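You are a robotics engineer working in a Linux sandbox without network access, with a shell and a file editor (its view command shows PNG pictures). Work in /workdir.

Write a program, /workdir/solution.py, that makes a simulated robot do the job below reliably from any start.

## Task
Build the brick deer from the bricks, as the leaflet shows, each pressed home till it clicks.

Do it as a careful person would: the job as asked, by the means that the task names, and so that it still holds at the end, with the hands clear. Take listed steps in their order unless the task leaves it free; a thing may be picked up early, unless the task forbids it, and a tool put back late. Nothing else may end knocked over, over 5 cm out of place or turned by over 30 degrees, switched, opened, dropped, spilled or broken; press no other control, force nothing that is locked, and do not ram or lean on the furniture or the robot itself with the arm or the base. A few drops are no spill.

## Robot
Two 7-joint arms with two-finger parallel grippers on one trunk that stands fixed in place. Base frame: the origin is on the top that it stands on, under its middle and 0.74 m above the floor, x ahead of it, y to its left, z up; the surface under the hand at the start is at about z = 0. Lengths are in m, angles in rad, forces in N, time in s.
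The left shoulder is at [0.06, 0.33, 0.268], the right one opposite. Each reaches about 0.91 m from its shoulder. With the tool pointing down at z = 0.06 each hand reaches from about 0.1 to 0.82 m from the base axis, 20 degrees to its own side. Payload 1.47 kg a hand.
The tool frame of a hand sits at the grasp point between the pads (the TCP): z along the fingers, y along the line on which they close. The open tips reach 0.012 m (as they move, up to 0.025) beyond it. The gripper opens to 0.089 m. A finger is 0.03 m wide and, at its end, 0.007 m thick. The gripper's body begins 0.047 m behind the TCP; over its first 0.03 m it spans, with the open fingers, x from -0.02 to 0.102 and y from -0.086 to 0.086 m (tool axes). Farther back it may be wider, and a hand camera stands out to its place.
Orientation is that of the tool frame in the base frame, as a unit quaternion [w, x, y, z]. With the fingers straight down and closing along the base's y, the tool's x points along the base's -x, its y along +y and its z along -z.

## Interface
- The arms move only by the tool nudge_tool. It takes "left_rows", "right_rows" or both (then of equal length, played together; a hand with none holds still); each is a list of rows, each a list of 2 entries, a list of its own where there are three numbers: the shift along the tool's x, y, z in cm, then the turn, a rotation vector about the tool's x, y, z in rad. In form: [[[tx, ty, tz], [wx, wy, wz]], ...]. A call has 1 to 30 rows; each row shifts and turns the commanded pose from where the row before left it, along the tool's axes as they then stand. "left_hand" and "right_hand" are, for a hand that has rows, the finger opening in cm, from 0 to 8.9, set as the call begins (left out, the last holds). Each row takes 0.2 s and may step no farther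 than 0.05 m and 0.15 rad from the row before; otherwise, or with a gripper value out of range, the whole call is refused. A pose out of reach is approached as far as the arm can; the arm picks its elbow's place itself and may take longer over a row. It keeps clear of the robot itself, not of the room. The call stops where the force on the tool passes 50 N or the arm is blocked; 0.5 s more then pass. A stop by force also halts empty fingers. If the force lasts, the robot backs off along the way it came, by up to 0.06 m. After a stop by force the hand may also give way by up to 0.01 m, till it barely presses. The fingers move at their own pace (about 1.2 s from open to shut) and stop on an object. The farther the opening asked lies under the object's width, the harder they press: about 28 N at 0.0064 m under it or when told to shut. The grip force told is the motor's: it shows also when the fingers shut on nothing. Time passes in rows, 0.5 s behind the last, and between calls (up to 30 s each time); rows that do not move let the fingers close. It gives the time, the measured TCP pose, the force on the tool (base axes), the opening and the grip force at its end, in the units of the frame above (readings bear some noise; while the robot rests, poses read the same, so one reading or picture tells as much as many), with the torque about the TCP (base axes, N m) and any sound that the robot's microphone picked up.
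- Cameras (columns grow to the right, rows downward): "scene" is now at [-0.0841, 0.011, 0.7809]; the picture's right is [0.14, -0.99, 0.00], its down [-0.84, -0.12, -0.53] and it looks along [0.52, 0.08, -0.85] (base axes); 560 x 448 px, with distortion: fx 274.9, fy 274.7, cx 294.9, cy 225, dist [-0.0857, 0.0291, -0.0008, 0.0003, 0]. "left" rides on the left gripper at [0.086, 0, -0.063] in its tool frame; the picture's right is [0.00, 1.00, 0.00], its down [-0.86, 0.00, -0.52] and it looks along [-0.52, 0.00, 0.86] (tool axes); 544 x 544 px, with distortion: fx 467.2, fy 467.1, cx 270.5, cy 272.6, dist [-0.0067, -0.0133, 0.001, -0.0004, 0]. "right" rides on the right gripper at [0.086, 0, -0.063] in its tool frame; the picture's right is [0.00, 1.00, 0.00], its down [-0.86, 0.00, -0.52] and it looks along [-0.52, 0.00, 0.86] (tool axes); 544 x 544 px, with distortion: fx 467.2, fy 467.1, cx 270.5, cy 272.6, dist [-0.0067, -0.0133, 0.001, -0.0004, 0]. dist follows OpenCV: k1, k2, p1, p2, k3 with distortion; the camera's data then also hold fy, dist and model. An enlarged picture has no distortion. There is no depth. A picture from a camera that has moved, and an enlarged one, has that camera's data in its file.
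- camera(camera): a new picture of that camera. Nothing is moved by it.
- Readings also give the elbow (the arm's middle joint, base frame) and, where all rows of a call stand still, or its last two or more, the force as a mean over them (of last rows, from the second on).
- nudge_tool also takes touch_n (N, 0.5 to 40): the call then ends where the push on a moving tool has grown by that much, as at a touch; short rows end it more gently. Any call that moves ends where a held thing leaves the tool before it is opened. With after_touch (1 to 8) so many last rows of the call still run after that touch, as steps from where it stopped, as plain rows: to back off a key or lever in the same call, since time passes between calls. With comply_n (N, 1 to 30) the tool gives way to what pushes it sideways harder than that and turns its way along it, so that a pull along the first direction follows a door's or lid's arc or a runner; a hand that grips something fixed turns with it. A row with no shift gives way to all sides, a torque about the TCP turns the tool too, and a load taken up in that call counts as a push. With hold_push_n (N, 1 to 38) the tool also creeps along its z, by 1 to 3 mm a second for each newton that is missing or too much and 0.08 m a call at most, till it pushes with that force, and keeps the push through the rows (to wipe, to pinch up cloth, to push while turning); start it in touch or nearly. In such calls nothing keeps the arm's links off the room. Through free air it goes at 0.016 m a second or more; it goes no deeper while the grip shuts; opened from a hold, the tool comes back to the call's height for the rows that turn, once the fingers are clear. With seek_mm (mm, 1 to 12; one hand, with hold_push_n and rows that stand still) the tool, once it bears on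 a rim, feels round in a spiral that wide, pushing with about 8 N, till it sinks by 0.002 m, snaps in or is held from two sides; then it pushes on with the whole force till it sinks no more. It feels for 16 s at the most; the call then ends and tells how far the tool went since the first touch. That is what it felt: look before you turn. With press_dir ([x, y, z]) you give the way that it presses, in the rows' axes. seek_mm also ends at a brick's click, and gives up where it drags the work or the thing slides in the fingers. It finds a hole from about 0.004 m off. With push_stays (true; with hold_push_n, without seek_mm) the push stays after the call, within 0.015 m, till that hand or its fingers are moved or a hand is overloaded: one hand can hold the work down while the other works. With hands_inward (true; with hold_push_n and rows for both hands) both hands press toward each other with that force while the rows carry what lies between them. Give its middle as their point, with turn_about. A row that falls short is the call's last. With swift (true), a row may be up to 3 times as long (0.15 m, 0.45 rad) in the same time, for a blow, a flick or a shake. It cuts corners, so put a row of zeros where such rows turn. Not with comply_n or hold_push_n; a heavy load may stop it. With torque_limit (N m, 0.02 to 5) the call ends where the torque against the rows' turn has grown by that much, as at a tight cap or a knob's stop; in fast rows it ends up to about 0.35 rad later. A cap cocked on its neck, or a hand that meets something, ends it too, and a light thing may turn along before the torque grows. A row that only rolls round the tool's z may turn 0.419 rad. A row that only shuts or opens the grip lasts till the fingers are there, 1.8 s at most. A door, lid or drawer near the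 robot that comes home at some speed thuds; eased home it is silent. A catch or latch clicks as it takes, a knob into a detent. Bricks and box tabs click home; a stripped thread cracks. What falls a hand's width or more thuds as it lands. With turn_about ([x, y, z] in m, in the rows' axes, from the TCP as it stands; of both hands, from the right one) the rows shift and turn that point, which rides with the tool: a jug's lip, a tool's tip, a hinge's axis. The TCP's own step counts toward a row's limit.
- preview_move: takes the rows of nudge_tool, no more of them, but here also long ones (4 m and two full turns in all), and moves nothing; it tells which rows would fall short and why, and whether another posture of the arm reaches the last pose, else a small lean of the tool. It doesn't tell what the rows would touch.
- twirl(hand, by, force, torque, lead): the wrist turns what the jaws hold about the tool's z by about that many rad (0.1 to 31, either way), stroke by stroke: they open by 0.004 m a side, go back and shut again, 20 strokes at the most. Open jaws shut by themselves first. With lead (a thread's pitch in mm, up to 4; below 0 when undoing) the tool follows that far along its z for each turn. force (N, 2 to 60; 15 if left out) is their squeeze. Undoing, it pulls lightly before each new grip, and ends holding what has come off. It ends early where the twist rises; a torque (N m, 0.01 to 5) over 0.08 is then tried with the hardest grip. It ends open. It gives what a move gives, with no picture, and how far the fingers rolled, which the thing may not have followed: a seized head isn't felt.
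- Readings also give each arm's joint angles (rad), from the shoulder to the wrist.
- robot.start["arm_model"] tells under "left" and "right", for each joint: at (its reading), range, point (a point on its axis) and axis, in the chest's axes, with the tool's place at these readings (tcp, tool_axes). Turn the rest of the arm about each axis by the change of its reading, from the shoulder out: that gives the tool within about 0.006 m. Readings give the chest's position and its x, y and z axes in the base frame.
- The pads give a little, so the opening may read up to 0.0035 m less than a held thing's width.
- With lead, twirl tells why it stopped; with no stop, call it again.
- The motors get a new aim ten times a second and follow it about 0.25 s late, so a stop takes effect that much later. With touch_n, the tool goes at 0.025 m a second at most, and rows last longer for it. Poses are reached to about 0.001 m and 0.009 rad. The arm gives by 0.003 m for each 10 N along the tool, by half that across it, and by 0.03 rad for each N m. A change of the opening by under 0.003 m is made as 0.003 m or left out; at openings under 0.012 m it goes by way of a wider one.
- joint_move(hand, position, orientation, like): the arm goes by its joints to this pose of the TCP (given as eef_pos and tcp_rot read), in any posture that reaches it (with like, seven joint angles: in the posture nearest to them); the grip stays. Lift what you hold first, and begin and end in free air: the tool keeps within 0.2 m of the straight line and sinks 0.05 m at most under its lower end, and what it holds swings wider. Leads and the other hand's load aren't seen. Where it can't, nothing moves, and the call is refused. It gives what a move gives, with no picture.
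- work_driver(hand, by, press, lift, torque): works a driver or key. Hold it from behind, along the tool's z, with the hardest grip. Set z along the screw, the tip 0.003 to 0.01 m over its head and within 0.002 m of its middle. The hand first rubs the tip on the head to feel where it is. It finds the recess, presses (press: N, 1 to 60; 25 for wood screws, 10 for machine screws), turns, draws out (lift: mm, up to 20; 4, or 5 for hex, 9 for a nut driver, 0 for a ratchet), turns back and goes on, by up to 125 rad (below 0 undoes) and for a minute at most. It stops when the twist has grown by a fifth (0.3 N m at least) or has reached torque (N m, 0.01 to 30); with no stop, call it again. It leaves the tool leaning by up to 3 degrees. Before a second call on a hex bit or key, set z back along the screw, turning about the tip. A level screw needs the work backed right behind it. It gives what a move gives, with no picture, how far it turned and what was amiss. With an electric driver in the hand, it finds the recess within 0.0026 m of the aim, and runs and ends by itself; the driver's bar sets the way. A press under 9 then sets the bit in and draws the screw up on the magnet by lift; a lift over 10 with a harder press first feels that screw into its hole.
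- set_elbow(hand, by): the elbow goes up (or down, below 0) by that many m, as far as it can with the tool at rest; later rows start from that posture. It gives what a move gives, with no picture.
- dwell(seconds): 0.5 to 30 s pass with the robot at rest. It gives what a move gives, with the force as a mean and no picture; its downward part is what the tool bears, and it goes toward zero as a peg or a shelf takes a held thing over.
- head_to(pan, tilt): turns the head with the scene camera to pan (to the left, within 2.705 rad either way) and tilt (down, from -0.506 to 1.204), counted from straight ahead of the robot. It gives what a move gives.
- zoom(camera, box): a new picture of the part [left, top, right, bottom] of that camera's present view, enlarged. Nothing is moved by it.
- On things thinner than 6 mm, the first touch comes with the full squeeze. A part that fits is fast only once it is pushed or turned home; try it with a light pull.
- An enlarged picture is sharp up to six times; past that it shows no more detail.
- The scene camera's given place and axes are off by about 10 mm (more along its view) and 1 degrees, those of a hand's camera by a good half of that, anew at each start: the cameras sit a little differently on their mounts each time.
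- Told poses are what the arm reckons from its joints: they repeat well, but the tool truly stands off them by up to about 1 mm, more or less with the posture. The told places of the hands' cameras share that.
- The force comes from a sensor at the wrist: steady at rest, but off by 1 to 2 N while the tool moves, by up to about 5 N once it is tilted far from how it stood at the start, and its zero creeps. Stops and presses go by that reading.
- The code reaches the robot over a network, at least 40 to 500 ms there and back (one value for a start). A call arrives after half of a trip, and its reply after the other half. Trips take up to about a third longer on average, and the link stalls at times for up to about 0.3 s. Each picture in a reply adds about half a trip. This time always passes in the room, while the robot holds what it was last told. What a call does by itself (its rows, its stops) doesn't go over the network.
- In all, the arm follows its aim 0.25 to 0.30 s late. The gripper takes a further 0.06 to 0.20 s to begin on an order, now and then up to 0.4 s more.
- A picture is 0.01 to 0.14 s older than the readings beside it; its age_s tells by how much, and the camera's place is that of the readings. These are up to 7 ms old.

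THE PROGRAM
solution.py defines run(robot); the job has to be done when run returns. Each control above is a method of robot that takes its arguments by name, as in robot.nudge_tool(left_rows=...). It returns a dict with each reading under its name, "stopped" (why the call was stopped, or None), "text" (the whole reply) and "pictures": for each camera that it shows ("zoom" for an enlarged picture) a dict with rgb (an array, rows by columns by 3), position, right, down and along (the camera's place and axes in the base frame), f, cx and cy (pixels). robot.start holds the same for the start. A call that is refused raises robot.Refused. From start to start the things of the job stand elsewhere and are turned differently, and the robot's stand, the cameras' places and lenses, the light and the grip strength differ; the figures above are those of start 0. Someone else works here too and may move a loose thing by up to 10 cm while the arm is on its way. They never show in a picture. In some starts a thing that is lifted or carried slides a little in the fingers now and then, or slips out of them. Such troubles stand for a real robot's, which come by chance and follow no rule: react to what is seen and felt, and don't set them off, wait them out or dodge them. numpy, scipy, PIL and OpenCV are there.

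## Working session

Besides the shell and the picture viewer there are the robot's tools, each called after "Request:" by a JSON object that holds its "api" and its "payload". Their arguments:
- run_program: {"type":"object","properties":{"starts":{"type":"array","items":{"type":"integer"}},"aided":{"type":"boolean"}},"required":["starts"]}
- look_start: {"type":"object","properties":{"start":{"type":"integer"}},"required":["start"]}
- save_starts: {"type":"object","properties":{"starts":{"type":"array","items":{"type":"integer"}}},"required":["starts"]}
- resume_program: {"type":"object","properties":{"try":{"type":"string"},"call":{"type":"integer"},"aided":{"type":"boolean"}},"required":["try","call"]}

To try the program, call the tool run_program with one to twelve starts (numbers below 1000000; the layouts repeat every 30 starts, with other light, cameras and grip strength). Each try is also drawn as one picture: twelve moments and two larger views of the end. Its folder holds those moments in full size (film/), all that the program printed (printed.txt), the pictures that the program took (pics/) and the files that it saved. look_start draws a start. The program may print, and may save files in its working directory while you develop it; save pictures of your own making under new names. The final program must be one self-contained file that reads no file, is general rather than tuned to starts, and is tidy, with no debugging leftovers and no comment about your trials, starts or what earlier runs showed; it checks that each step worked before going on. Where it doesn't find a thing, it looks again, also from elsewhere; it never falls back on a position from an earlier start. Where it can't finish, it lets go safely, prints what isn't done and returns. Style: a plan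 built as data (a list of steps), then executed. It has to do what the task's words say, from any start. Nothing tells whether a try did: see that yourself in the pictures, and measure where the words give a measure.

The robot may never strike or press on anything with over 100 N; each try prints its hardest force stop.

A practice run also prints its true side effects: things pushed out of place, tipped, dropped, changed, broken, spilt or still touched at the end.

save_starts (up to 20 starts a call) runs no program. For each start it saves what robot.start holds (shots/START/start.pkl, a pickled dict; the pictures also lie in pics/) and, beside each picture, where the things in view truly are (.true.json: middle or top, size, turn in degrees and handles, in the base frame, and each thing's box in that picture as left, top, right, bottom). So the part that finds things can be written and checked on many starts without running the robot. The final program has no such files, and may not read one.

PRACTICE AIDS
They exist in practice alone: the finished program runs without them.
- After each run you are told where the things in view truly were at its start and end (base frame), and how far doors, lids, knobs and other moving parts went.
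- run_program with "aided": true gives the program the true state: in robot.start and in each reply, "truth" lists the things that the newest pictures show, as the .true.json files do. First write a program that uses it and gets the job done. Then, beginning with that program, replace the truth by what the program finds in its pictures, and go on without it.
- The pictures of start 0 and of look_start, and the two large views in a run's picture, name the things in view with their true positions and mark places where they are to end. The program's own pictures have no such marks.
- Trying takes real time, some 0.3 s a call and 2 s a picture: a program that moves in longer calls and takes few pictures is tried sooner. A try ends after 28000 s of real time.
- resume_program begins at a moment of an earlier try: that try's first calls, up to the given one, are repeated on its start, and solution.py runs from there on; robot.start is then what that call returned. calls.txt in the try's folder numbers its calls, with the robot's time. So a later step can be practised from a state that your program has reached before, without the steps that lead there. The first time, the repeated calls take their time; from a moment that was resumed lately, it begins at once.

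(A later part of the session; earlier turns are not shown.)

```bash
cd /workdir; cat src/40*.py; cat src/60*.py
```

```text
# ---------------------------------------------------------------- the arms

# Balls that cover an upright arm: link, then x, y (towards the other arm) and z from the shoulder, and radius.
LINK_BALLS = np.array([
    (0, 0, 0, -0.265, 0.06), (0, 0, 0, -0.2, 0.05), (0, 0, 0, -0.14, 0.05), (0, 0, 0, -0.07, 0.05),
    (0, 0, 0, 0, 0.055), (1, 0, 0.075, 0, 0.052), (1, 0, 0.08, 0.06, 0.048), (1, 0, 0.075, 0.135, 0.05),
    (1, 0, 0, 0.135, 0.052), (1, 0, 0, 0.19, 0.048), (2, 0.02, 0, 0.245, 0.05), (2, 0.0525, 0, 0.293, 0.052),
    (3, 0.0525, -0.072, 0.293, 0.048), (3, 0.015, -0.072, 0.345, 0.045), (3, -0.025, -0.07, 0.4, 0.047),
    (3, -0.025, 0, 0.41, 0.045), (3, -0.025, 0, 0.47, 0.042), (4, -0.025, -0.005, 0.52, 0.042),
    (4, -0.025, -0.045, 0.575, 0.038), (4, -0.025, -0.055, 0.6355, 0.04), (5, -0.025, 0, 0.6355, 0.043),
    (5, -0.065, 0, 0.635, 0.043), (5, -0.101, 0, 0.63, 0.045), (5, -0.101, 0, 0.69, 0.042)])
TRUNK_BALLS = slice(0, 10)
OUTER_BALLS = slice(19, None)
SWIVELS = (0.0, -0.35, 0.35, -0.7, 0.7, -1.1, 1.1)
WRIST_REACH = 0.725
BENT_WRIST = 0.4
JOINT_STIFFNESS = np.array((1500, 1500, 1000, 1000, 1000, 800, 800))
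PADDING = 0.004
PARKED = (-0.04, -0.42, 0.3, 1.28, 0.14, 2.2)


def downward(point, yaw, lean=0.0):
    """A tool pose with the fingers down and the camera towards yaw; lean tips the fingers to the camera's side."""
    return flat(point[0], point[1], yaw, point[2]) @ pose(turn=(np.pi, 0, 0)) @ pose(turn=(0, lean, 0))


def hand_balls(opening):
    """Balls (x, y, z, radius in the tool frame) that cover the gripper, its fingers and its camera."""
    half, tip = opening / 2, finger_reach(opening)
    balls = [(0, 0, -0.14, 0.044), (0.003, 0, -0.07, 0.026), (-0.04, 0, -0.115, 0.018),
             (0.086, 0, -0.08, 0.024), (0.048, 0, -0.084, 0.024), (0.055, 0, -0.118, 0.023)]
    for side in (-1, 1):
        balls += [(0, side * 0.016, -0.105, 0.038), (0.003, side * 0.034, -0.072, 0.026),
                  (-0.045, side * 0.008, -0.093, 0.013), (0, side * (0.034 + 0.72 * half), tip - 0.074, 0.022),
                  (0, side * (half + 0.014), tip - 0.048, 0.016), (0, side * (half + 0.008), tip - 0.03, 0.008),
                  (0, side * (half + 0.007), tip - 0.019, 0.007)]
        balls += [(x, side * (half + 0.004), tip - back, 0.004)
                  for x in (-0.011, -0.004, 0.004, 0.011) for back in (0.004, 0.012, 0.022)]
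    return np.array(balls)


def solid_balls(body):
    """Balls that fill a brick."""
    radius = min(body.solid.size.min(), PITCH) / 2
    spans = [np.linspace(low + radius, high - radius, int(round((high - low) / PITCH + 0.1)) or 1)
             for low, high in zip(body.solid.low, body.solid.high)]
    centres = apply(body.pose, list(itertools.product(*spans)))
    return np.c_[centres, np.full(len(centres), radius + 0.003)]


class Arm:
    """Kinematics of one arm, for many postures at once, and what is known of its state."""

    def __init__(self, name, start):
        model, chest = start["arm_model"][name], np.array(start["chest position"])
        self.name = name
        self.side = 1 if name == "left" else -1
        self.axes, self.points = unit(np.array(model["axis"])), np.array(model["point"]) + chest
        upright = self.frames(-np.array([model["at"]]))[0]
        self.axes = np.einsum("nij,nj->ni", upright[:, :3, :3], self.axes)
        self.points = np.einsum("nij,nj->ni", upright[:, :3, :3], self.points) + upright[:, :3, 3]
        tool = pose(np.array(model["tcp"]) + chest)
        tool[:3, :3] = Rotation.from_matrix(np.transpose(model["tool_axes"])).as_matrix()
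        self.tip = upright[-1] @ tool
        self.shoulder = self.points[0]
        self.limits = np.array(model["range"]) + np.outer((0.08, 0.08, 0.08, 0.05, 0.08, 0.08, 0.15), (1, -1))
        self.limits[3, 0] = 0.56
        self.read(start)
        self.lens = start["pictures"][name]
        self.mount = inverse(self.tool) @ told_pose(self.lens)
        self.correction = np.eye(4)
        self.tint = np.ones(3)
        self.ordered = np.zeros(6)
        self.held, self.padding = None, PADDING
        self.unrest, self.shunned, self.bumps, self.tried, self.trail = 0.0, [], [], [], []

    def read(self, reply):
        w, x, y, z = reply[self.name + "_tcp_rot"]
        self.tool = pose(reply[self.name + "_eef_pos"], Rotation.from_quat((x, y, z, w)).as_rotvec())
        self.joints = np.array(reply[self.name + "_joint angles"])
        self.opening = float(np.clip(reply[self.name + "_gripper_width"], 0, 0.089))
        self.force = np.array(reply[self.name + "_wrist_force"])

    def lead(self):
        """How far the small shifts that were ordered have run ahead of the tool, but for a constant."""
        return self.ordered - np.r_[self.tool[:3, 3], 0, 0, 0]

    def frames(self, joints):
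        result = np.zeros((len(joints), 7, 4, 4))
        result[..., 3, 3] = 1
        skew = np.cross(np.eye(3)[None], self.axes[:, None])
        sine, cosine = np.sin(joints)[..., None, None], np.cos(joints)[..., None, None]
        result[..., :3, :3] = np.eye(3) + sine * skew + (1 - cosine) * (skew @ skew)
        result[..., :3, 3] = self.points - np.einsum("nkij,kj->nki", result[..., :3, :3], self.points)
        for i in range(1, 7):
            result[:, i] = result[:, i - 1] @ result[:, i]
        return result

    def tools(self, joints):
        return self.frames(joints)[:, -1] @ self.tip

    def rates(self, frames):
        """How the tool shifts and turns with each joint."""
        axes = np.einsum("nkij,kj->nki", frames[..., :3, :3], self.axes)
        points = np.einsum("nkij,kj->nki", frames[..., :3, :3], self.points) + frames[..., :3, 3]
        return np.concatenate([np.cross(axes, (frames[:, -1:] @ self.tip)[..., :3, 3] - points), axes], 2)

    def give(self, force):
        """The shift and turn by which the tool gives way to a force."""
        rates = self.rates(self.frames(self.joints[None]))[0]
        return (rates[:, :3] @ force / JOINT_STIFFNESS) @ rates

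    def converge(self, joints, goals, rounds, keep_swivel=False):
        """Steps towards the goals with the least joint motion, as the robot does; also tells which arrived."""
        for count in range(rounds + 1):
            frames = self.frames(joints)
            tools = frames[:, -1] @ self.tip
            twist = goals[:, :3, :3] @ tools[:, :3, :3].transpose(0, 2, 1)
            error = np.c_[goals[:, :3, 3] - tools[:, :3, 3], 0.3 * turn_of(twist)]
            remaining = np.abs(error).max(1)
            if count == rounds or remaining.max() < 1e-5:
                break
            rates = self.rates(frames) * (1, 1, 1, 0.3, 0.3, 0.3)
            if keep_swivel:
                rates[:, 2] = 0
            damping = (1e-6 + 0.02 * np.minimum(remaining, 0.1))[:, None, None] * np.eye(6)
            step = (rates @ np.linalg.solve(rates.transpose(0, 2, 1) @ rates + damping, error[..., None]))[..., 0]
            joints = joints + step * np.minimum(1, 0.5 / np.maximum(np.abs(step).max(1, keepdims=True), 1e-9))
            joints[:, :6] = np.clip(joints[:, :6], *self.limits[:6].T)
        return joints, (remaining < 3e-4) & (np.abs(joints[:, 6]) < self.limits[6, 1])

    def wrists(self, goals):
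        return goals[:, :3, 3] - 0.247 * goals[:, :3, 2] - self.shoulder

    def postures(self, goals, swivels=SWIVELS):
        """Elbow-up postures that reach the goals, and the goal that each belongs to."""
        goals = np.array(goals).reshape(-1, 4, 4)
        wrists = self.wrists(goals)
        which = np.repeat(np.flatnonzero(np.linalg.norm(wrists, axis=1) < WRIST_REACH), len(swivels))
        if not len(which):
            return np.zeros((0, 7)), which
        joints = np.tile((0.0, 0.1, 0.0, 1.9, 0.0, 1.0, 0.0), (len(which), 1))
        joints[:, 2] = np.resize(swivels, len(which))
        joints[:, 0] = np.arctan2(wrists[which, 1], wrists[which, 0]) * self.axes[0, 2] - joints[:, 2]
        rest = self.tools(joints)[:, :3, :3].transpose(0, 2, 1) @ goals[which, :3, :3]
        joints[:, 6] = np.arctan2(rest[:, 1, 0] - rest[:, 0, 1], rest[:, 0, 0] + rest[:, 1, 1]) * self.axes[6, 2]
        joints, _ = self.converge(joints, goals[which], 22, True)
        joints[:, 6] = (joints[:, 6] + np.pi) % (2 * np.pi) - np.pi
        joints, arrived = self.converge(joints, goals[which], 0, True)
        return joints[arrived], which[arrived]

    def balls(self, joints, opening, held=None):
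        """Centres (postures x balls x 3) and radii of the balls that cover the arm and what it holds."""
        frames = self.frames(joints)
        links = frames[:, LINK_BALLS[:, 0].astype(int)]
        upright = self.shoulder + LINK_BALLS[:, 1:4] * (1, -self.side, 1)
        arm = np.einsum("nkij,kj->nki", links[..., :3, :3], upright) + links[..., :3, 3]
        local = hand_balls(opening) if held is None else np.vstack([hand_balls(opening), solid_balls(held)])
        tools = frames[:, -1] @ self.tip
        hand = local[:, :3] @ tools[:, :3, :3].transpose(0, 2, 1) + tools[:, None, :3, 3]
        return np.concatenate([arm, hand], 1), np.r_[LINK_BALLS[:, 4], local[:, 3]]

    def parked(self):
        return np.r_[PARKED, np.clip(self.joints[6], *self.limits[6])]

    def cover(self, joints, margin):
        centres, radii = self.balls(joints[None], self.opening, self.held)
        return np.c_[centres[0], radii + margin]

    def camera(self, tool):
        return Camera(self.lens, tool @ self.mount @ self.correction)

    def facing(self, target, distance, yaw, lean):
        """A tool pose from which the hand's camera has the target in the middle of its picture."""
        tool = downward((0, 0, 0), yaw, lean)
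        return pose(target - apply(tool @ self.mount, (0, 0, distance))) @ tool

    def contorted(self, joints):
        """Which postures are swung far round, or back beside the trunk; the robot does not keep well to these."""
        hands = self.tools(joints)[:, :2, 3]
        cramped = (hands[:, 0] < 0.02) | (np.linalg.norm(hands - self.shoulder[:2], axis=1) < 0.19)
        return cramped | (joints[:, 0] < -0.9) | (joints[:, 0] > 1.9) | (joints[:, 1] < -1.05)

    def given_up(self, goal):
        """Whether this goal for the tool has been tried often enough in the present step."""
        return sum(np.less(gap(goal, other), (0.015, 0.2)).all() for other in self.tried) >= 3

    def strain(self, joints):
        """How awkward postures are: swivelled, contorted, straight in the wrist, near a joint's end, or shunned.

        After setbacks chance has a share in it, so that the same choice is not made over and over.
        """
        spare = np.minimum(joints - self.limits[:, 0], self.limits[:, 1] - joints)
        return (0.3 * np.abs(joints[:, 2]) + self.contorted(joints) + 4 * np.maximum(0.3 - spare, 0).sum(1)
                + 3 * np.maximum(BENT_WRIST - joints[:, 5], 0) + self.unrest * CHANCE.random(len(joints))
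                + sum(5 * np.exp(-self.effort(joints, posture) ** 2) for posture in self.shunned))

    def effort(self, first, second):
        return np.linalg.norm((second - first) * (1.5, 1.5, 1, 1, 0.6, 0.6, 0.4), axis=-1)


# ---------------------------------------------------------------- keeping clear of things

Box = namedtuple("Box", "pose half margin")

ROOM_LOW, ROOM_HIGH = np.array((-0.36, -0.85, -1.0)), np.array((1.1, 0.85, 0.95))
TRAVEL_CLEARANCE, BODY_BERTH = 0.008, 0.028


def box_around(body, margin=0.001):
    return Box(body.pose @ pose(body.solid.middle), np.ptp(body.solid.hull, axis=0) / 2, margin)


# The head's post: a round foot, a bracket on it, and a pole that leans back up to the head.
FOOT = Body(Solid(0.054 * circle(12)[:, :2], 0.066, spacing=0.05), pose((0, 0, 0.033), (np.pi / 2, 0, 0)))
BRACKET = Body(block(0.19, 0.058, 0.022, spacing=0.03), pose((-0.016, 0, 0.089)))
POST_BOXES = [Box(np.eye(4), (0, 0, 0.045), 0.054), box_around(BRACKET, 0.003)]
POLE = np.vstack([(0, 0, 0.075, 0.036), np.linspace((0, 0, 0.107, 0.03), (-0.165, 0, 0.7, 0.03), 24),
                  (-0.13, 0, 0.8, 0.14)])


def box_distance(box, points):
    beyond = np.abs(apply(inverse(box.pose), points)) - box.half
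    return np.linalg.norm(np.maximum(beyond, 0), axis=-1) + np.minimum(beyond.max(-1), 0) - box.margin


class Space:
    """What one arm has to keep clear of, with a given opening and load; the wrist and hand stay before the fence."""

    def __init__(self, arm, boxes, balls, fence, opening, held=None):
        self.arm, self.opening, self.held = arm, opening, held
        self.boxes, self.balls, self.fence = boxes, balls, fence

    def clearance(self, joints):
        """The least distance from anything, up to 5 cm, for each posture; that of the fingers counts fourfold."""
        centres, radii = self.arm.balls(joints, self.opening, self.held)
        trunk, outer = centres[:, TRUNK_BALLS], centres[:, OUTER_BALLS]
        own = np.linalg.norm(outer[:, :, None] - trunk[:, None], axis=3) - radii[OUTER_BALLS, None] - radii[TRUNK_BALLS]
        fenced = -apply(inverse(self.fence), outer)[..., 0] - radii[OUTER_BALLS]
        limits = [own.min((1, 2)) - BODY_BERTH, fenced.min(1)]
        limits += [0.1 * (self.arm.effort(joints, bump) - 0.3) for bump in self.arm.bumps]
        centres, radii = centres[:, 5:], radii[5:]
        fine = radii < 0.012
        room = np.minimum(centres - ROOM_LOW, ROOM_HIGH - centres).min(2)
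        room = np.minimum(room, centres[..., 2] + np.where(fine, 0.01, -0.002)) - radii
        points, room = centres.reshape(-1, 3), np.minimum(room, 0.05).ravel()
        sizes = np.tile(radii + np.where(fine, 0, self.arm.padding), len(joints))
        for box in self.boxes:
            span = np.linalg.norm(box.half) + box.margin + 0.11
            near = np.flatnonzero(((points - box.pose[:3, 3]) ** 2).sum(1) < span ** 2)
            room[near] = np.minimum(room[near], box_distance(box, points[near]) - sizes[near])
        balls = self.balls[:, :3]
        apart = np.sqrt(np.maximum((points ** 2).sum(1)[:, None] + (balls ** 2).sum(1) - 2 * points @ balls.T, 0))
        room = np.minimum(room, (apart - self.balls[:, 3]).min(1) - sizes).reshape(len(joints), -1)
        return np.min(limits + [(room * np.where(fine, 4, 1)).min(1)], axis=0)

    def glide(self, joints, goals):
        """Follows straight moves of the tool: the postures at their ends and the least clearance on the way."""
        if not len(joints):
            return joints, np.zeros(0)
        starts, room = self.arm.tools(joints), self.clearance(joints)
        shifts = goals[:, :3, 3] - starts[:, :3, 3]
        turns = turn_of(goals[:, :3, :3] @ starts[:, :3, :3].transpose(0, 2, 1))
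        steps = int(max(np.linalg.norm(shifts, axis=1).max() / 0.012, np.linalg.norm(turns, axis=1).max() / 0.1)) + 1
        joints = joints.copy()
        for part in np.linspace(0, 1, steps + 1)[1:]:
            going = np.flatnonzero(room > 0)
            if not len(going):
                break
            between = starts[going].copy()
            between[:, :3, :3] = Rotation.from_rotvec(part * turns[going]).as_matrix() @ between[:, :3, :3]
            between[:, :3, 3] += part * shifts[going]
            joints[going], arrived = self.arm.converge(joints[going], between, 4)
            room[going] = np.where(arrived, np.minimum(room[going], self.clearance(joints[going])), -1)
        return joints, room

    def joins(self, first, second):
        """Whether a straight move of the joints is clear; it may be tight only near a tight end, and no tighter."""
        length = self.arm.effort(first, second)
        path, along = np.linspace(first, second, int(length / 0.03) + 3), np.linspace(0, length, int(length / 0.03) + 3)
        ends = np.minimum(self.clearance(path[[0, -1]]) - 0.001, TRAVEL_CLEARANCE)
        wanted = np.minimum(np.interp(along, (0.3, 1), (ends[0], TRAVEL_CLEARANCE)),
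                            np.interp(length - along, (0.3, 1), (ends[1], TRAVEL_CLEARANCE)))
        return (self.clearance(path[2::5]) > wanted[2::5]).all() and (self.clearance(path) > wanted).all()

    def route(self, first, last, attempt):
        """Postures to go through from one posture to another, or None; later attempts go farther round."""
        if not attempt and self.joins(first, last):
            return [last]
        ends = np.array([first, last])
        nodes = [ends] + self.arm.trail
        for height in (0.04, 0.1, 0.2, 0.3):
            tools = raised(self.arm.tools(ends), height)
            nodes += [self.arm.converge(ends, tools, 12)[0], self.arm.converge(ends, tools, 12, True)[0]]
        blend = first + CHANCE.random((260, 1)) * (last - first)
        spread = CHANCE.normal(size=(260, 7)) * CHANCE.uniform(0.1, 0.7 + 0.2 * attempt, (260, 1))
        strewn = blend + spread * (1, 1, 0.7, 1, 0.5, 1, 1)
        nodes = np.clip(np.vstack(nodes + [strewn[~self.arm.contorted(strewn)]]), *self.arm.limits.T)
        usable = (self.clearance(nodes) > TRAVEL_CLEARANCE + 0.003) & (self.arm.tools(nodes)[:, 2, 2] < -0.3)
        usable &= nodes[:, 5] > min(BENT_WRIST, ends[:, 5].max())
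        nodes = np.vstack([ends, nodes[2:][usable[2:]]])
        costs = self.arm.effort(nodes[:, None], nodes[None]) + 0.4 + 0.5 * attempt * CHANCE.random(len(nodes))
        costs[0, 1] = costs[1, 0] = 0
        checked = set()
        for _ in range(250):
            before = dijkstra(costs, indices=0, return_predecessors=True)[1]
            chain = [1]
            while before[chain[0]] >= 0:
                chain.insert(0, before[chain[0]])
            if chain[0] != 0:
                break
            for a, b in zip(chain, chain[1:]):
                if (a, b) not in checked and not self.joins(nodes[a], nodes[b]):
                    costs[a, b] = costs[b, a] = 0
                    break
                checked.add((a, b))
            else:
                return list(nodes[chain[1:]])
        return None
# ---------------------------------------------------------------- what is known of the table

CELL = 0.02
TRAVEL_MARGIN, WALL_BERTH = 0.025, 0.04
CUP = block(0.08, 0.08, 0.1, spacing=0.05)
Loose = namedtuple("Loose", "kind pose distance")


def sighted(view, kind, frame):
    return Loose(kind, frame, np.linalg.norm(frame[:3, 3] - view.eye))


def body_of(brick):
    return Body(KINDS[brick.kind].solid, brick.pose)


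def middle_of(brick):
    return apply(brick.pose, KINDS[brick.kind].solid.middle)


class Table:
    """Where things are, and how much each cell of the table's top is worth a look."""

    def __init__(self, rig, leaflet, wall, cups):
        self.rig, self.leaflet, self.cups = rig, leaflet, cups
        beside = min(-apply(inverse(wall), arm.shoulder)[0] for arm in rig.arms)
        self.wall = wall @ pose((max(0.135 - beside, 0), 0, 0))
        self.base, self.over_work = None, False
        rig.table = self  #dev
        self.built, self.loose, self.fallen = [], [], set()
        cells = apply(wall, list(itertools.product(np.arange(-0.81, 0, CELL), np.arange(-0.57, 0.58, CELL), [0])))
        reach = np.min([np.linalg.norm((cells - arm.shoulder)[:, :2], axis=1) for arm in rig.arms], axis=0)
        free = np.min([box_distance(box_around(body), cells) for body in self.furniture()], axis=0)
        self.cells = cells[self.covers(cells) & (free > 0.01) & (reach > 0.09) & (reach < 0.95) & (cells[:, 0] > -0.1)]
        self.interest = np.full(len(self.cells), 0.3)
        self.patience = np.ones(len(self.cells))

    def covers(self, points):
        """Which of these points lie on the part of the table where bricks can be."""
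        local = apply(inverse(self.wall), points)
        return (local[..., 0] < -0.03) & (local[..., 0] > -0.82) & (np.abs(local[..., 1]) < 0.58)

    def near(self, point, radius):
        return np.linalg.norm(self.cells[:, :2] - point[:2], axis=1) < radius

    def heed(self, point, radius, worth):
        """Makes the cells about a point more worth a look."""
        self.interest[self.near(point, radius)] += worth

    def at_base(self, point):
        """Whether a brick with its middle here may lie on the base plate or lean on it."""
        return (np.abs(apply(inverse(self.base), point)[:2]) < BASE.high[:2] + 0.035).all()

    def placings(self, point, yaws):
        """The solids and poses that a brick seen about here, with edges in these directions, may have."""
        frames = [flat(point[0], point[1], yaw + quarter * np.pi / 2) for quarter in range(4) for yaw in yaws]
        result = [(solid, frame) for solid, symmetry in SHAPES.items() for frame in frames[:len(frames) // symmetry]]
        for kind in filter(self.steps_for, sorted(self.fallen)):
            lying = [rest for yaw in yaws for rest in lying_poses(kind, point, yaw)]
            lying += [raised(rest, BASE_TOP) for rest in lying if self.at_base(point)]
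            result += [(KINDS[kind].solid, rest) for rest in lying if not lies_flat(rest)]
        return result

    def work(self):
        """The base plate and what stands on it, in the plate's frame."""
        return [Body(BASE, np.eye(4))] + self.built

    def standing(self):
        return [] if self.base is None else moved(self.base, self.work())

    def ledges(self):
        """For each height at which built bricks have free studs, the tops of these studs."""
        tops = np.vstack([apply(body.pose, body.solid.studs) for body in self.work()]) + (0, 0, STUD_HEIGHT)
        free = np.all([box_distance(box_around(body, 0), tops + (0, 0, 0.001)) > 0 for body in self.work()], axis=0)
        levels = np.round(tops[:, 2] / PLATE) * free
        return [apply(self.base, tops[levels == level]) for level in np.unique(levels[levels > 2])]

    def furniture(self):
        """The leaflet, the cups and the post, for what they hide from a camera."""
        return [Body(LEAFLET, self.leaflet), FOOT, BRACKET] + [Body(CUP, cup) for cup in self.cups]

    def links(self, arm, joints):
        """Balls that cover what a hand's camera can see of the robot, apart from its own fingers."""
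        partner = self.rig.other(arm)
        return np.vstack([POLE, arm.cover(joints, 0.012)[:18], partner.cover(partner.joints, 0.012)])

    def steps_for(self, kind):
        """The steps that are still to be done with this kind of brick."""
        return [step for step in PLAN[len(self.built):] if step.kind == kind]

    def known(self, kind):
        return [brick for brick in self.loose if brick.kind == kind]

    def wants(self, kind):
        """Whether a brick of this kind has to be looked for; if one has fallen, all of them have to be known."""
        return len(self.known(kind)) < (len(self.steps_for(kind)) if kind in self.fallen else 1)

    def forget(self, brick):
        self.loose = [known for known in self.loose if known is not brick]

    @contextmanager
    def lacking(self, brick):
        """Takes a loose brick as gone, for planning what comes after it is picked up."""
        loose = self.loose
        self.forget(brick)
        try:
            yield
        finally:
            self.loose = loose

    def mistrust(self, brick, radius, worth=1.0):
        """Forgets a loose brick, to look for it anew about where it seemed to be."""
        self.forget(brick)
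        self.heed(middle_of(brick), radius, worth)

    def recount(self):
        """Mistrusts the bricks of which more are known than the plan has; one was taken for something else."""
        for brick in [brick for brick in self.loose if len(self.known(brick.kind)) > len(self.steps_for(brick.kind))]:
            self.mistrust(brick, 0.03, 2)

    def doubt(self, kind):
        """After a search in vain: the brick may have fallen over, and all that was puzzling is worth a new look."""
        self.fallen.add(kind)
        self.interest[self.patience < 0.2] += 0.2
        self.patience[:] = 1

    def space(self, arm, opening, held=None, margin=0.001, without=None, other=None):
        """What an arm must keep clear of; the other arm is taken as parked unless its posture is given."""
        berth = 0.003 + 3 * arm.padding
        boxes = POST_BOXES + [Box(self.leaflet @ SHEET @ pose((0.06, 0, 0.1485)), (0.06, 0.21, 0.1485), berth),
                              Box(self.wall @ pose((0.5, 0, 0.5)), (0.5, 2, 1), 0.0)]
        boxes += [box_around(Body(CUP, cup), berth + 0.005) for cup in self.cups]
        boxes += [box_around(body, margin) for body in self.standing()]
        if margin >= TRAVEL_MARGIN:
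            boxes.append(Box(np.eye(4), (2, 2, 0.02), margin))
            boxes += [box_around(body_of(brick), 0.01) for brick in self.loose if middle_of(brick)[2] > 0.018]
        else:
            boxes += [box_around(body_of(brick), margin) for brick in self.loose if brick is not without]
        partner = self.rig.other(arm)
        cover = partner.cover(partner.parked() if other is None else other, BODY_BERTH)
        fence = self.wall @ pose((-WALL_BERTH * (margin >= TRAVEL_MARGIN), 0, 0))
        return Space(arm, boxes, np.vstack([POLE, cover]), fence, opening, held)
```

```bash
cd /workdir; grep -n -i "REFUSED\|setback\|travel\|take\b" runs/040_start157/log.txt | awk '{print substr($0,1,220)}' | sed -n 1,140p
```

```text
4:  travel left 1 0.03 [0.0326 0.0334]
6:  travel left 1 0.0 [0.05 0.05]
8:  travel left 1 0.03 [0.05 0.05]
12:  travel left 1 0.06 [0.0268 0.0321]
13:  travel right 1 0.13 [0.05 0.05]
15:  travel right 1 0.04 [0.05 0.05]
17:  travel right 1 0.09 [0.05 0.05]
21:  travel right 1 0.02 [0.05 0.05]
24:  travel right 1 0.01 [0.05 0.05]
25:  travel left 1 0.2 [0.044  0.0476]
27: take black 2x2 right [480.31 128.57   0.01   0.01   0.    49.32] (0, 0, -1) to None lean 0.0 0.032 0.0
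28:  travel left 1 0.01 [0.0324 0.0321]
29:  travel right 1 0.01 [0.05 0.05]
33:  travel right 1 0.01 [0.05 0.05]
62:  travel right 1 0.07 [0.0334 0.0339]
64: take black 2x2 right [  3.72 172.75  -0.03   0.     0.     3.68] (0, 0, -1) to (0, 0, -1) lean -0.55 0.032 3.7
65:  travel right 2 0.04 [0.0096 0.0104]
70:REFUSED [ 1.059  0.791  1.157  1.838 -1.154  1.539 -0.586] [ 1.0716  0.1786  0.6719  2.2271 -0.9545  1.3643  0.0977]
71:REFUSED [ 1.059  0.791  1.157  1.838 -1.154  1.539 -0.586] [ 1.0716  0.1786  0.6719  2.2271 -0.9545  1.3643  0.0977]
72:REFUSED [ 1.059  0.791  1.157  1.838 -1.154  1.539 -0.586] [ 1.0716  0.1786  0.6719  2.2271 -0.9545  1.3643  0.0977]
73:REFUSED [ 1.059  0.791  1.157  1.838 -1.154  1.539 -0.586] [ 1.0716  0.1786  0.6719  2.2271 -0.9545  1.3643  0.0977]
74:REFUSED [ 1.059  0.791  1.157  1.838 -1.154  1.539 -0.586] [ 1.0716  0.1786  0.6719  2.2271 -0.9545  1.3643  0.0977]
75:REFUSED [ 1.059  0.791  1.157  1.838 -1.154  1.539 -0.586] [ 1.0716  0.1786  0.6719  2.2271 -0.9545  1.3643  0.0977]
76:SETBACK there is no clear way for the right arm
79:REFUSED [ 1.059  0.791  1.157  1.838 -1.154  1.539 -0.586] [ 1.0716  0.1786  0.6719  2.2271 -0.9545  1.3643  0.0977]
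80:REFUSED [ 1.059  0.791  1.157  1.838 -1.154  1.539 -0.586] [ 1.0716  0.1786  0.6719  2.2271 -0.9545  1.3643  0.0977]
81:REFUSED [ 1.059  0.791  1.157  1.838 -1.154  1.539 -0.586] [ 1.0716  0.1786  0.6719  2.2271 -0.9545  1.3643  0.0977]
82:REFUSED [ 1.059  0.791  1.157  1.838 -1.154  1.539 -0.586] [ 1.0716  0.1786  0.6719  2.2271 -0.9545  1.3643  0.0977]
83:REFUSED [ 1.059  0.791  1.157  1.838 -1.154  1.539 -0.586] [ 1.0716  0.1786  0.6719  2.2271 -0.9545  1.3643  0.0977]
84:REFUSED [ 1.059  0.791  1.157  1.838 -1.154  1.539 -0.586] [ 1.0716  0.1786  0.6719  2.2271 -0.9545  1.3643  0.0977]
85:SETBACK there is no clear way for the right arm
88:REFUSED [ 1.059  0.791  1.157  1.838 -1.154  1.539 -0.586] [ 1.0716  0.1786  0.6719  2.2271 -0.9545  1.3643  0.0977]
89:REFUSED [ 1.059  0.791  1.157  1.838 -1.154  1.539 -0.586] [ 1.0716  0.1786  0.6719  2.2271 -0.9545  1.3643  0.0977]
90:REFUSED [ 1.059  0.791  1.157  1.838 -1.154  1.539 -0.586] [ 1.0716  0.1786  0.6719  2.2271 -0.9545  1.3643  0.0977]
91:REFUSED [ 1.059  0.791  1.157  1.838 -1.154  1.539 -0.586] [ 1.0716  0.1786  0.6719  2.2271 -0.9545  1.3643  0.0977]
92:REFUSED [ 1.059  0.791  1.157  1.838 -1.154  1.539 -0.586] [ 1.0716  0.1786  0.6719  2.2271 -0.9545  1.3643  0.0977]
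93:REFUSED [ 1.059  0.791  1.157  1.838 -1.154  1.539 -0.586] [ 1.0716  0.1786  0.6719  2.2271 -0.9545  1.3643  0.0977]
94:SETBACK there is no clear way for the right arm
97:REFUSED [ 1.059  0.791  1.157  1.838 -1.154  1.539 -0.586] [ 1.0716  0.1786  0.6719  2.2271 -0.9545  1.3643  0.0977]
98:REFUSED [ 1.059  0.791  1.157  1.838 -1.154  1.539 -0.586] [ 1.0716  0.1786  0.6719  2.2271 -0.9545  1.3643  0.0977]
99:REFUSED [ 1.059  0.791  1.157  1.838 -1.154  1.539 -0.586] [ 1.0716  0.1786  0.6719  2.2271 -0.9545  1.3643  0.0977]
100:REFUSED [ 1.059  0.791  1.157  1.838 -1.154  1.539 -0.586] [ 1.0716  0.1786  0.6719  2.2271 -0.9545  1.3643  0.0977]
101:REFUSED [ 1.059  0.791  1.157  1.838 -1.154  1.539 -0.586] [ 1.0716  0.1786  0.6719  2.2271 -0.9545  1.3643  0.0977]
102:SETBACK there is no clear way for the right arm
105:REFUSED [ 1.059  0.791  1.157  1.838 -1.154  1.539 -0.586] [ 1.0716  0.1786  0.6719  2.2271 -0.9545  1.3643  0.0977]
106:REFUSED [ 1.059  0.791  1.157  1.838 -1.154  1.539 -0.586] [ 1.0716  0.1786  0.6719  2.2271 -0.9545  1.3643  0.0977]
107:REFUSED [ 1.059  0.791  1.157  1.838 -1.154  1.539 -0.586] [ 1.0716  0.1786  0.6719  2.2271 -0.9545  1.3643  0.0977]
108:REFUSED [ 1.059  0.791  1.157  1.838 -1.154  1.539 -0.586] [ 1.0716  0.1786  0.6719  2.2271 -0.9545  1.3643  0.0977]
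109:REFUSED [ 1.059  0.791  1.157  1.838 -1.154  1.539 -0.586] [ 1.0716  0.1786  0.6719  2.2271 -0.9545  1.3643  0.0977]
110:REFUSED [ 1.059  0.791  1.157  1.838 -1.154  1.539 -0.586] [ 1.0716  0.1786  0.6719  2.2271 -0.9545  1.3643  0.0977]
111:SETBACK there is no clear way for the right arm
114:REFUSED [ 1.059  0.791  1.157  1.838 -1.154  1.539 -0.586] [ 1.0716  0.1786  0.6719  2.2271 -0.9545  1.3643  0.0977]
115:REFUSED [ 1.059  0.791  1.157  1.838 -1.154  1.539 -0.586] [ 1.0716  0.1786  0.6719  2.2271 -0.9545  1.3643  0.0977]
116:REFUSED [ 1.059  0.791  1.157  1.838 -1.154  1.539 -0.586] [ 1.0716  0.1786  0.6719  2.2271 -0.9545  1.3643  0.0977]
117:REFUSED [ 1.059  0.791  1.157  1.838 -1.154  1.539 -0.586] [ 1.0716  0.1786  0.6719  2.2271 -0.9545  1.3643  0.0977]
118:REFUSED [ 1.059  0.791  1.157  1.838 -1.154  1.539 -0.586] [ 1.0716  0.1786  0.6719  2.2271 -0.9545  1.3643  0.0977]
119:REFUSED [ 1.059  0.791  1.157  1.838 -1.154  1.539 -0.586] [ 1.0716  0.1786  0.6719  2.2271 -0.9545  1.3643  0.0977]
120:SETBACK there is no clear way for the right arm
123:REFUSED [ 1.059  0.791  1.157  1.838 -1.154  1.539 -0.586] [ 1.0716  0.1786  0.6719  2.2271 -0.9545  1.3643  0.0977]
124:REFUSED [ 1.059  0.791  1.157  1.838 -1.154  1.539 -0.586] [ 1.0716  0.1786  0.6719  2.2271 -0.9545  1.3643  0.0977]
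125:REFUSED [ 1.059  0.791  1.157  1.838 -1.154  1.539 -0.586] [ 1.0716  0.1786  0.6719  2.2271 -0.9545  1.3643  0.0977]
126:REFUSED [ 1.059  0.791  1.157  1.838 -1.154  1.539 -0.586] [ 1.0716  0.1786  0.6719  2.2271 -0.9545  1.3643  0.0977]
127:REFUSED [ 1.059  0.791  1.157  1.838 -1.154  1.539 -0.586] [ 1.0716  0.1786  0.6719  2.2271 -0.9545  1.3643  0.0977]
128:REFUSED [ 1.059  0.791  1.157  1.838 -1.154  1.539 -0.586] [ 1.0716  0.1786  0.6719  2.2271 -0.9545  1.3643  0.0977]
129:SETBACK there is no clear way for the right arm
132:REFUSED [ 1.059  0.791  1.157  1.838 -1.154  1.539 -0.586] [ 1.0716  0.1786  0.6719  2.2271 -0.9545  1.3643  0.0977]
133:REFUSED [ 1.059  0.791  1.157  1.838 -1.154  1.539 -0.586] [ 1.0716  0.1786  0.6719  2.2271 -0.9545  1.3643  0.0977]
134:REFUSED [ 1.059  0.791  1.157  1.838 -1.154  1.539 -0.586] [ 1.0716  0.1786  0.6719  2.2271 -0.9545  1.3643  0.0977]
135:REFUSED [ 1.059  0.791  1.157  1.838 -1.154  1.539 -0.586] [ 1.0716  0.1786  0.6719  2.2271 -0.9545  1.3643  0.0977]
136:REFUSED [ 1.059  0.791  1.157  1.838 -1.154  1.539 -0.586] [ 1.0716  0.1786  0.6719  2.2271 -0.9545  1.3643  0.0977]
137:REFUSED [ 1.059  0.791  1.157  1.838 -1.154  1.539 -0.586] [ 1.0716  0.1786  0.6719  2.2271 -0.9545  1.3643  0.0977]
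138:SETBACK there is no clear way for the right arm
141:REFUSED [ 1.059  0.791  1.157  1.838 -1.154  1.539 -0.586] [ 1.0716  0.1786  0.6719  2.2271 -0.9545  1.3643  0.0977]
142:REFUSED [ 1.059  0.791  1.157  1.838 -1.154  1.539 -0.586] [ 1.0716  0.1786  0.6719  2.2271 -0.9545  1.3643  0.0977]
143:REFUSED [ 1.059  0.791  1.157  1.838 -1.154  1.539 -0.586] [ 1.0716  0.1786  0.6719  2.2271 -0.9545  1.3643  0.0977]
144:REFUSED [ 1.059  0.791  1.157  1.838 -1.154  1.539 -0.586] [ 1.0716  0.1786  0.6719  2.2271 -0.9545  1.3643  0.0977]
145:REFUSED [ 1.059  0.791  1.157  1.838 -1.154  1.539 -0.586] [ 1.0716  0.1786  0.6719  2.2271 -0.9545  1.3643  0.0977]
146:REFUSED [ 1.059  0.791  1.157  1.838 -1.154  1.539 -0.586] [ 1.0716  0.1786  0.6719  2.2271 -0.9545  1.3643  0.0977]
147:SETBACK there is no clear way for the right arm
150:REFUSED [ 1.059  0.791  1.157  1.838 -1.154  1.539 -0.586] [ 1.0716  0.1786  0.6719  2.2271 -0.9545  1.3643  0.0977]
151:REFUSED [ 1.059  0.791  1.157  1.838 -1.154  1.539 -0.586] [ 1.0716  0.1786  0.6719  2.2271 -0.9545  1.3643  0.0977]
152:REFUSED [ 1.059  0.791  1.157  1.838 -1.154  1.539 -0.586] [ 1.0716  0.1786  0.6719  2.2271 -0.9545  1.3643  0.0977]
153:REFUSED [ 1.059  0.791  1.157  1.838 -1.154  1.539 -0.586] [ 1.0716  0.1786  0.6719  2.2271 -0.9545  1.3643  0.0977]
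154:REFUSED [ 1.059  0.791  1.157  1.838 -1.154  1.539 -0.586] [ 1.0716  0.1786  0.6719  2.2271 -0.9545  1.3643  0.0977]
155:SETBACK there is no clear way for the right arm
158:  travel right 2 0.07 [0.05 0.05]
163: take black 2x2 left [ 339.88 -234.32    0.     -0.      0.    -45.  ] (0, 0, -1) to None lean 0.0 0.032 0.65
164:  travel right 1 0.0 [0.05 0.05]
165:  travel left 1 0.05 [0.05 0.05]
169:  travel left 1 0.01 [0.05 0.05]
201: take brown 2x2 left [551.3   78.64  -0.32  -0.02  -0.01  -0.13] (0, 0, -1) to None lean -0.0 0.032 0.0
202:  travel left 1 0.02 [0.05 0.05]
206:  travel left 1 0.04 [0.05 0.05]
237: take brown 2x2 right [153.02  91.12  -0.     0.01   0.    30.53] (0, 0, -1) to None lean -0.0 0.032 2.09
238:  travel left 1 0.01 [0.0313 0.0321]
239:  travel right 1 0.03 [0.05 0.05]
243:  travel right 1 0.08 [0.05 0.05]
277: take brown 2x6 left [641.46 133.98  -0.05  -0.03  -0.02  93.72] (0, 0, -1) to None lean 0.0 0.032 0.0
278:  travel right 1 0.04 [0.05 0.05]
279:  travel left 1 0.02 [0.05 0.05]
283:  travel left 1 0.05 [0.05 0.05]
318: take white slope left [288.35  78.85   0.04   0.    -0.02 113.86] (0, 0, -1) to None lean 0.0 0.032 0.11
319:  travel left 1 0.01 [0.0332 0.0341]
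323:  travel left 1 0.02 [0.05 0.05]
351: take white 2x2 left [285.89 -56.15   0.01  -0.01  -0.01  31.25] (0, 0, -1) to None lean -0.0 0.032 0.0
352:  travel left 1 0.05 [0.05 0.05]
356:  travel left 1 0.01 [0.05 0.05]
386: take brown 2x2 left [ 123.14 -226.11    0.01   -0.01   -0.01   35.39] (0, 0, -1) to (0, 0, -1) lean -0.55 0.032 0.7
387:  travel left 1 0.03 [0.0373 0.0381]
392:  travel left 2 0.0 [0.05 0.05]
397: take brown 2x2 left [340.9  145.68   0.     0.    -0.     0.  ] (0, 0, -1) to None lean 0.0 0.032 0.11
398:  travel left 1 0.01 [0.0302 0.0302]
402:  travel left 1 0.02 [0.05 0.05]
433: take brown 2x3 left [151.66 214.37   0.01  -0.     0.    50.94] (0, 0, -1) to (0, 0, -1) lean -0.55 0.048 2.98
434:  travel left 1 0.02 [0.0116 0.0107]
439:  travel left 1 0.0 [0.0486 0.0486]
444: take brown 2x3 left [340.9  145.68   0.     0.     0.    90.  ] (0, 0, -1) to None lean 0.0 0.032 0.11
445:  travel left 1 0.01 [0.0291 0.0301]
449:  travel left 1 0.03 [0.05 0.05]
480: take brown 2x4 plate left [609.66 -16.68   0.07   0.    -0.    38.42] (0, 0, -1) to None lean -0.0 0.064 0.0
481:  travel left 1 0.0 [0.0322 0.0327]
485:SETBACK the brick is not in the left hand
488:  travel left 1 0.02 [0.05 0.05]
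490:  travel left 1 0.01 [0.0232 0.0243]
492:  travel left 1 0.04 [0.05 0.05]
494:  travel left 1 0.01 [0.05 0.05]
496: take brown 2x4 plate left [ 605.31 -109.35    0.06   -0.     -0.     42.87] (0, 0, -1) to None lean -0.0 0.064 0.0
497:  travel left 1 0.02 [0.05 0.05]
501:  travel left 1 0.03 [0.05 0.05]
531: take beige 1x2 left [ 520.06 -167.06    0.04    0.02    0.01  125.08] (0, 0, -1) to None lean -0.0 0.032 0.0
532:  travel left 1 0.01 [0.0473 0.0473]
536:  travel left 1 0.01 [0.05 0.05]
562: take beige 1x2 left [ 171.56 -180.4     0.02    0.      0.03  177.35] (0, 0, -1) to None lean 0.0 0.032 1.82
563:  travel left 1 0.04 [0.0058 0.0069]
567:  travel left 1 0.07 [0.05 0.05]
593: take beige 1x4 plate left [271.24  11.24   0.15  -0.     0.02  29.34] (0, 0, -1) to None lean -0.0 0.016 0.0
594:  travel left 2 0.02 [0.0389 0.0395]
598:  travel left 2 0.09 [0.05 0.05]
625: take beige 1x4 plate left [ 456.56 -201.48    0.08   -0.01    0.02    7.23] (0, 0, -1) to None lean -0.0 0.016 0.0
626:  travel left 1 0.04 [0.05 0.05]
```

```bash
cd /workdir; sed -n 60,80p runs/040_start157/log.txt | cut -c1-260; echo ...; sed -n 146,166p runs/040_start157/log.txt | cut -c1-260; grep -n -i "refus" runs/040_start157/calls.txt | head -5; sed -n 1,5p runs/040_start157/calls.txt | cut -c1-300
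```

```text
  confirm 177 0.64
STEP front hoof call 70
  travel right 1 0.07 [0.0334 0.0339]
  survey right 8 0 known 12 green 0.0
 take black 2x2 right [  3.72 172.75  -0.03   0.     0.     3.68] (0, 0, -1) to (0, 0, -1) lean -0.55 0.032 3.7
  travel right 2 0.04 [0.0096 0.0104]
  survey right 1 4 known 12 green 0.0
  moved by [-0.02  0.08  0.  ] from survey [1.4  0.77 0.29]
  gripped 0.0316 [-0.11  0.07  0.18 -0.19  0.14  0.45] [0.4 0.5 0.1]
 lay [400.9  145.52   0.    -0.    -0.   135.  ] (0, 0, -1) -0.55
REFUSED [ 1.059  0.791  1.157  1.838 -1.154  1.539 -0.586] [ 1.0716  0.1786  0.6719  2.2271 -0.9545  1.3643  0.0977]
REFUSED [ 1.059  0.791  1.157  1.838 -1.154  1.539 -0.586] [ 1.0716  0.1786  0.6719  2.2271 -0.9545  1.3643  0.0977]
REFUSED [ 1.059  0.791  1.157  1.838 -1.154  1.539 -0.586] [ 1.0716  0.1786  0.6719  2.2271 -0.9545  1.3643  0.0977]
REFUSED [ 1.059  0.791  1.157  1.838 -1.154  1.539 -0.586] [ 1.0716  0.1786  0.6719  2.2271 -0.9545  1.3643  0.0977]
REFUSED [ 1.059  0.791  1.157  1.838 -1.154  1.539 -0.586] [ 1.0716  0.1786  0.6719  2.2271 -0.9545  1.3643  0.0977]
REFUSED [ 1.059  0.791  1.157  1.838 -1.154  1.539 -0.586] [ 1.0716  0.1786  0.6719  2.2271 -0.9545  1.3643  0.0977]
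SETBACK there is no clear way for the right arm
STEP front hoof call 84
 lay [400.9  145.52   0.    -0.     0.     0.  ] (0, 0, -1) -0.55
REFUSED [ 1.059  0.791  1.157  1.838 -1.154  1.539 -0.586] [ 1.0716  0.1786  0.6719  2.2271 -0.9545  1.3643  0.0977]
REFUSED [ 1.059  0.791  1.157  1.838 -1.154  1.539 -0.586] [ 1.0716  0.1786  0.6719  2.2271 -0.9545  1.3643  0.0977]
...
REFUSED [ 1.059  0.791  1.157  1.838 -1.154  1.539 -0.586] [ 1.0716  0.1786  0.6719  2.2271 -0.9545  1.3643  0.0977]
SETBACK there is no clear way for the right arm
STEP front hoof call 84
 lay [ 319.66 -314.27    0.     -0.     -0.    135.  ] (0, 0, -1) -0.55
REFUSED [ 1.059  0.791  1.157  1.838 -1.154  1.539 -0.586] [ 1.0716  0.1786  0.6719  2.2271 -0.9545  1.3643  0.0977]
REFUSED [ 1.059  0.791  1.157  1.838 -1.154  1.539 -0.586] [ 1.0716  0.1786  0.6719  2.2271 -0.9545  1.3643  0.0977]
REFUSED [ 1.059  0.791  1.157  1.838 -1.154  1.539 -0.586] [ 1.0716  0.1786  0.6719  2.2271 -0.9545  1.3643  0.0977]
REFUSED [ 1.059  0.791  1.157  1.838 -1.154  1.539 -0.586] [ 1.0716  0.1786  0.6719  2.2271 -0.9545  1.3643  0.0977]
REFUSED [ 1.059  0.791  1.157  1.838 -1.154  1.539 -0.586] [ 1.0716  0.1786  0.6719  2.2271 -0.9545  1.3643  0.0977]
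SETBACK there is no clear way for the right arm
STEP front hoof call 84
 lay [ 339.88 -234.32    0.     -0.      0.    -45.  ] (0, 0, -1) -0.55
  travel right 2 0.07 [0.05 0.05]
  survey right 1 0 known 11 green 0.0
   HEARD 90 nudge_tool stopped in row 15 (right hand): the force on the tool changed by as much as was asked; the commanded pose now lies on the row's line, as far along as the tool got []
  laid [ 0.47  0.67  0.69  0.14 -0.06  0.31] [ 0.  -0.3  0.6]
STEP front hoof call 93
 take black 2x2 left [ 339.88 -234.32    0.     -0.      0.    -45.  ] (0, 0, -1) to None lean 0.0 0.032 0.65
  travel right 1 0.0 [0.05 0.05]
  travel left 1 0.05 [0.05 0.05]
  survey left 1 2 known 12 green 0.0
1 1.9 s joint_move
2 3.7 s joint_move
3 3.9 s camera
4 7.3 s joint_move
5 8.9 s joint_move
```

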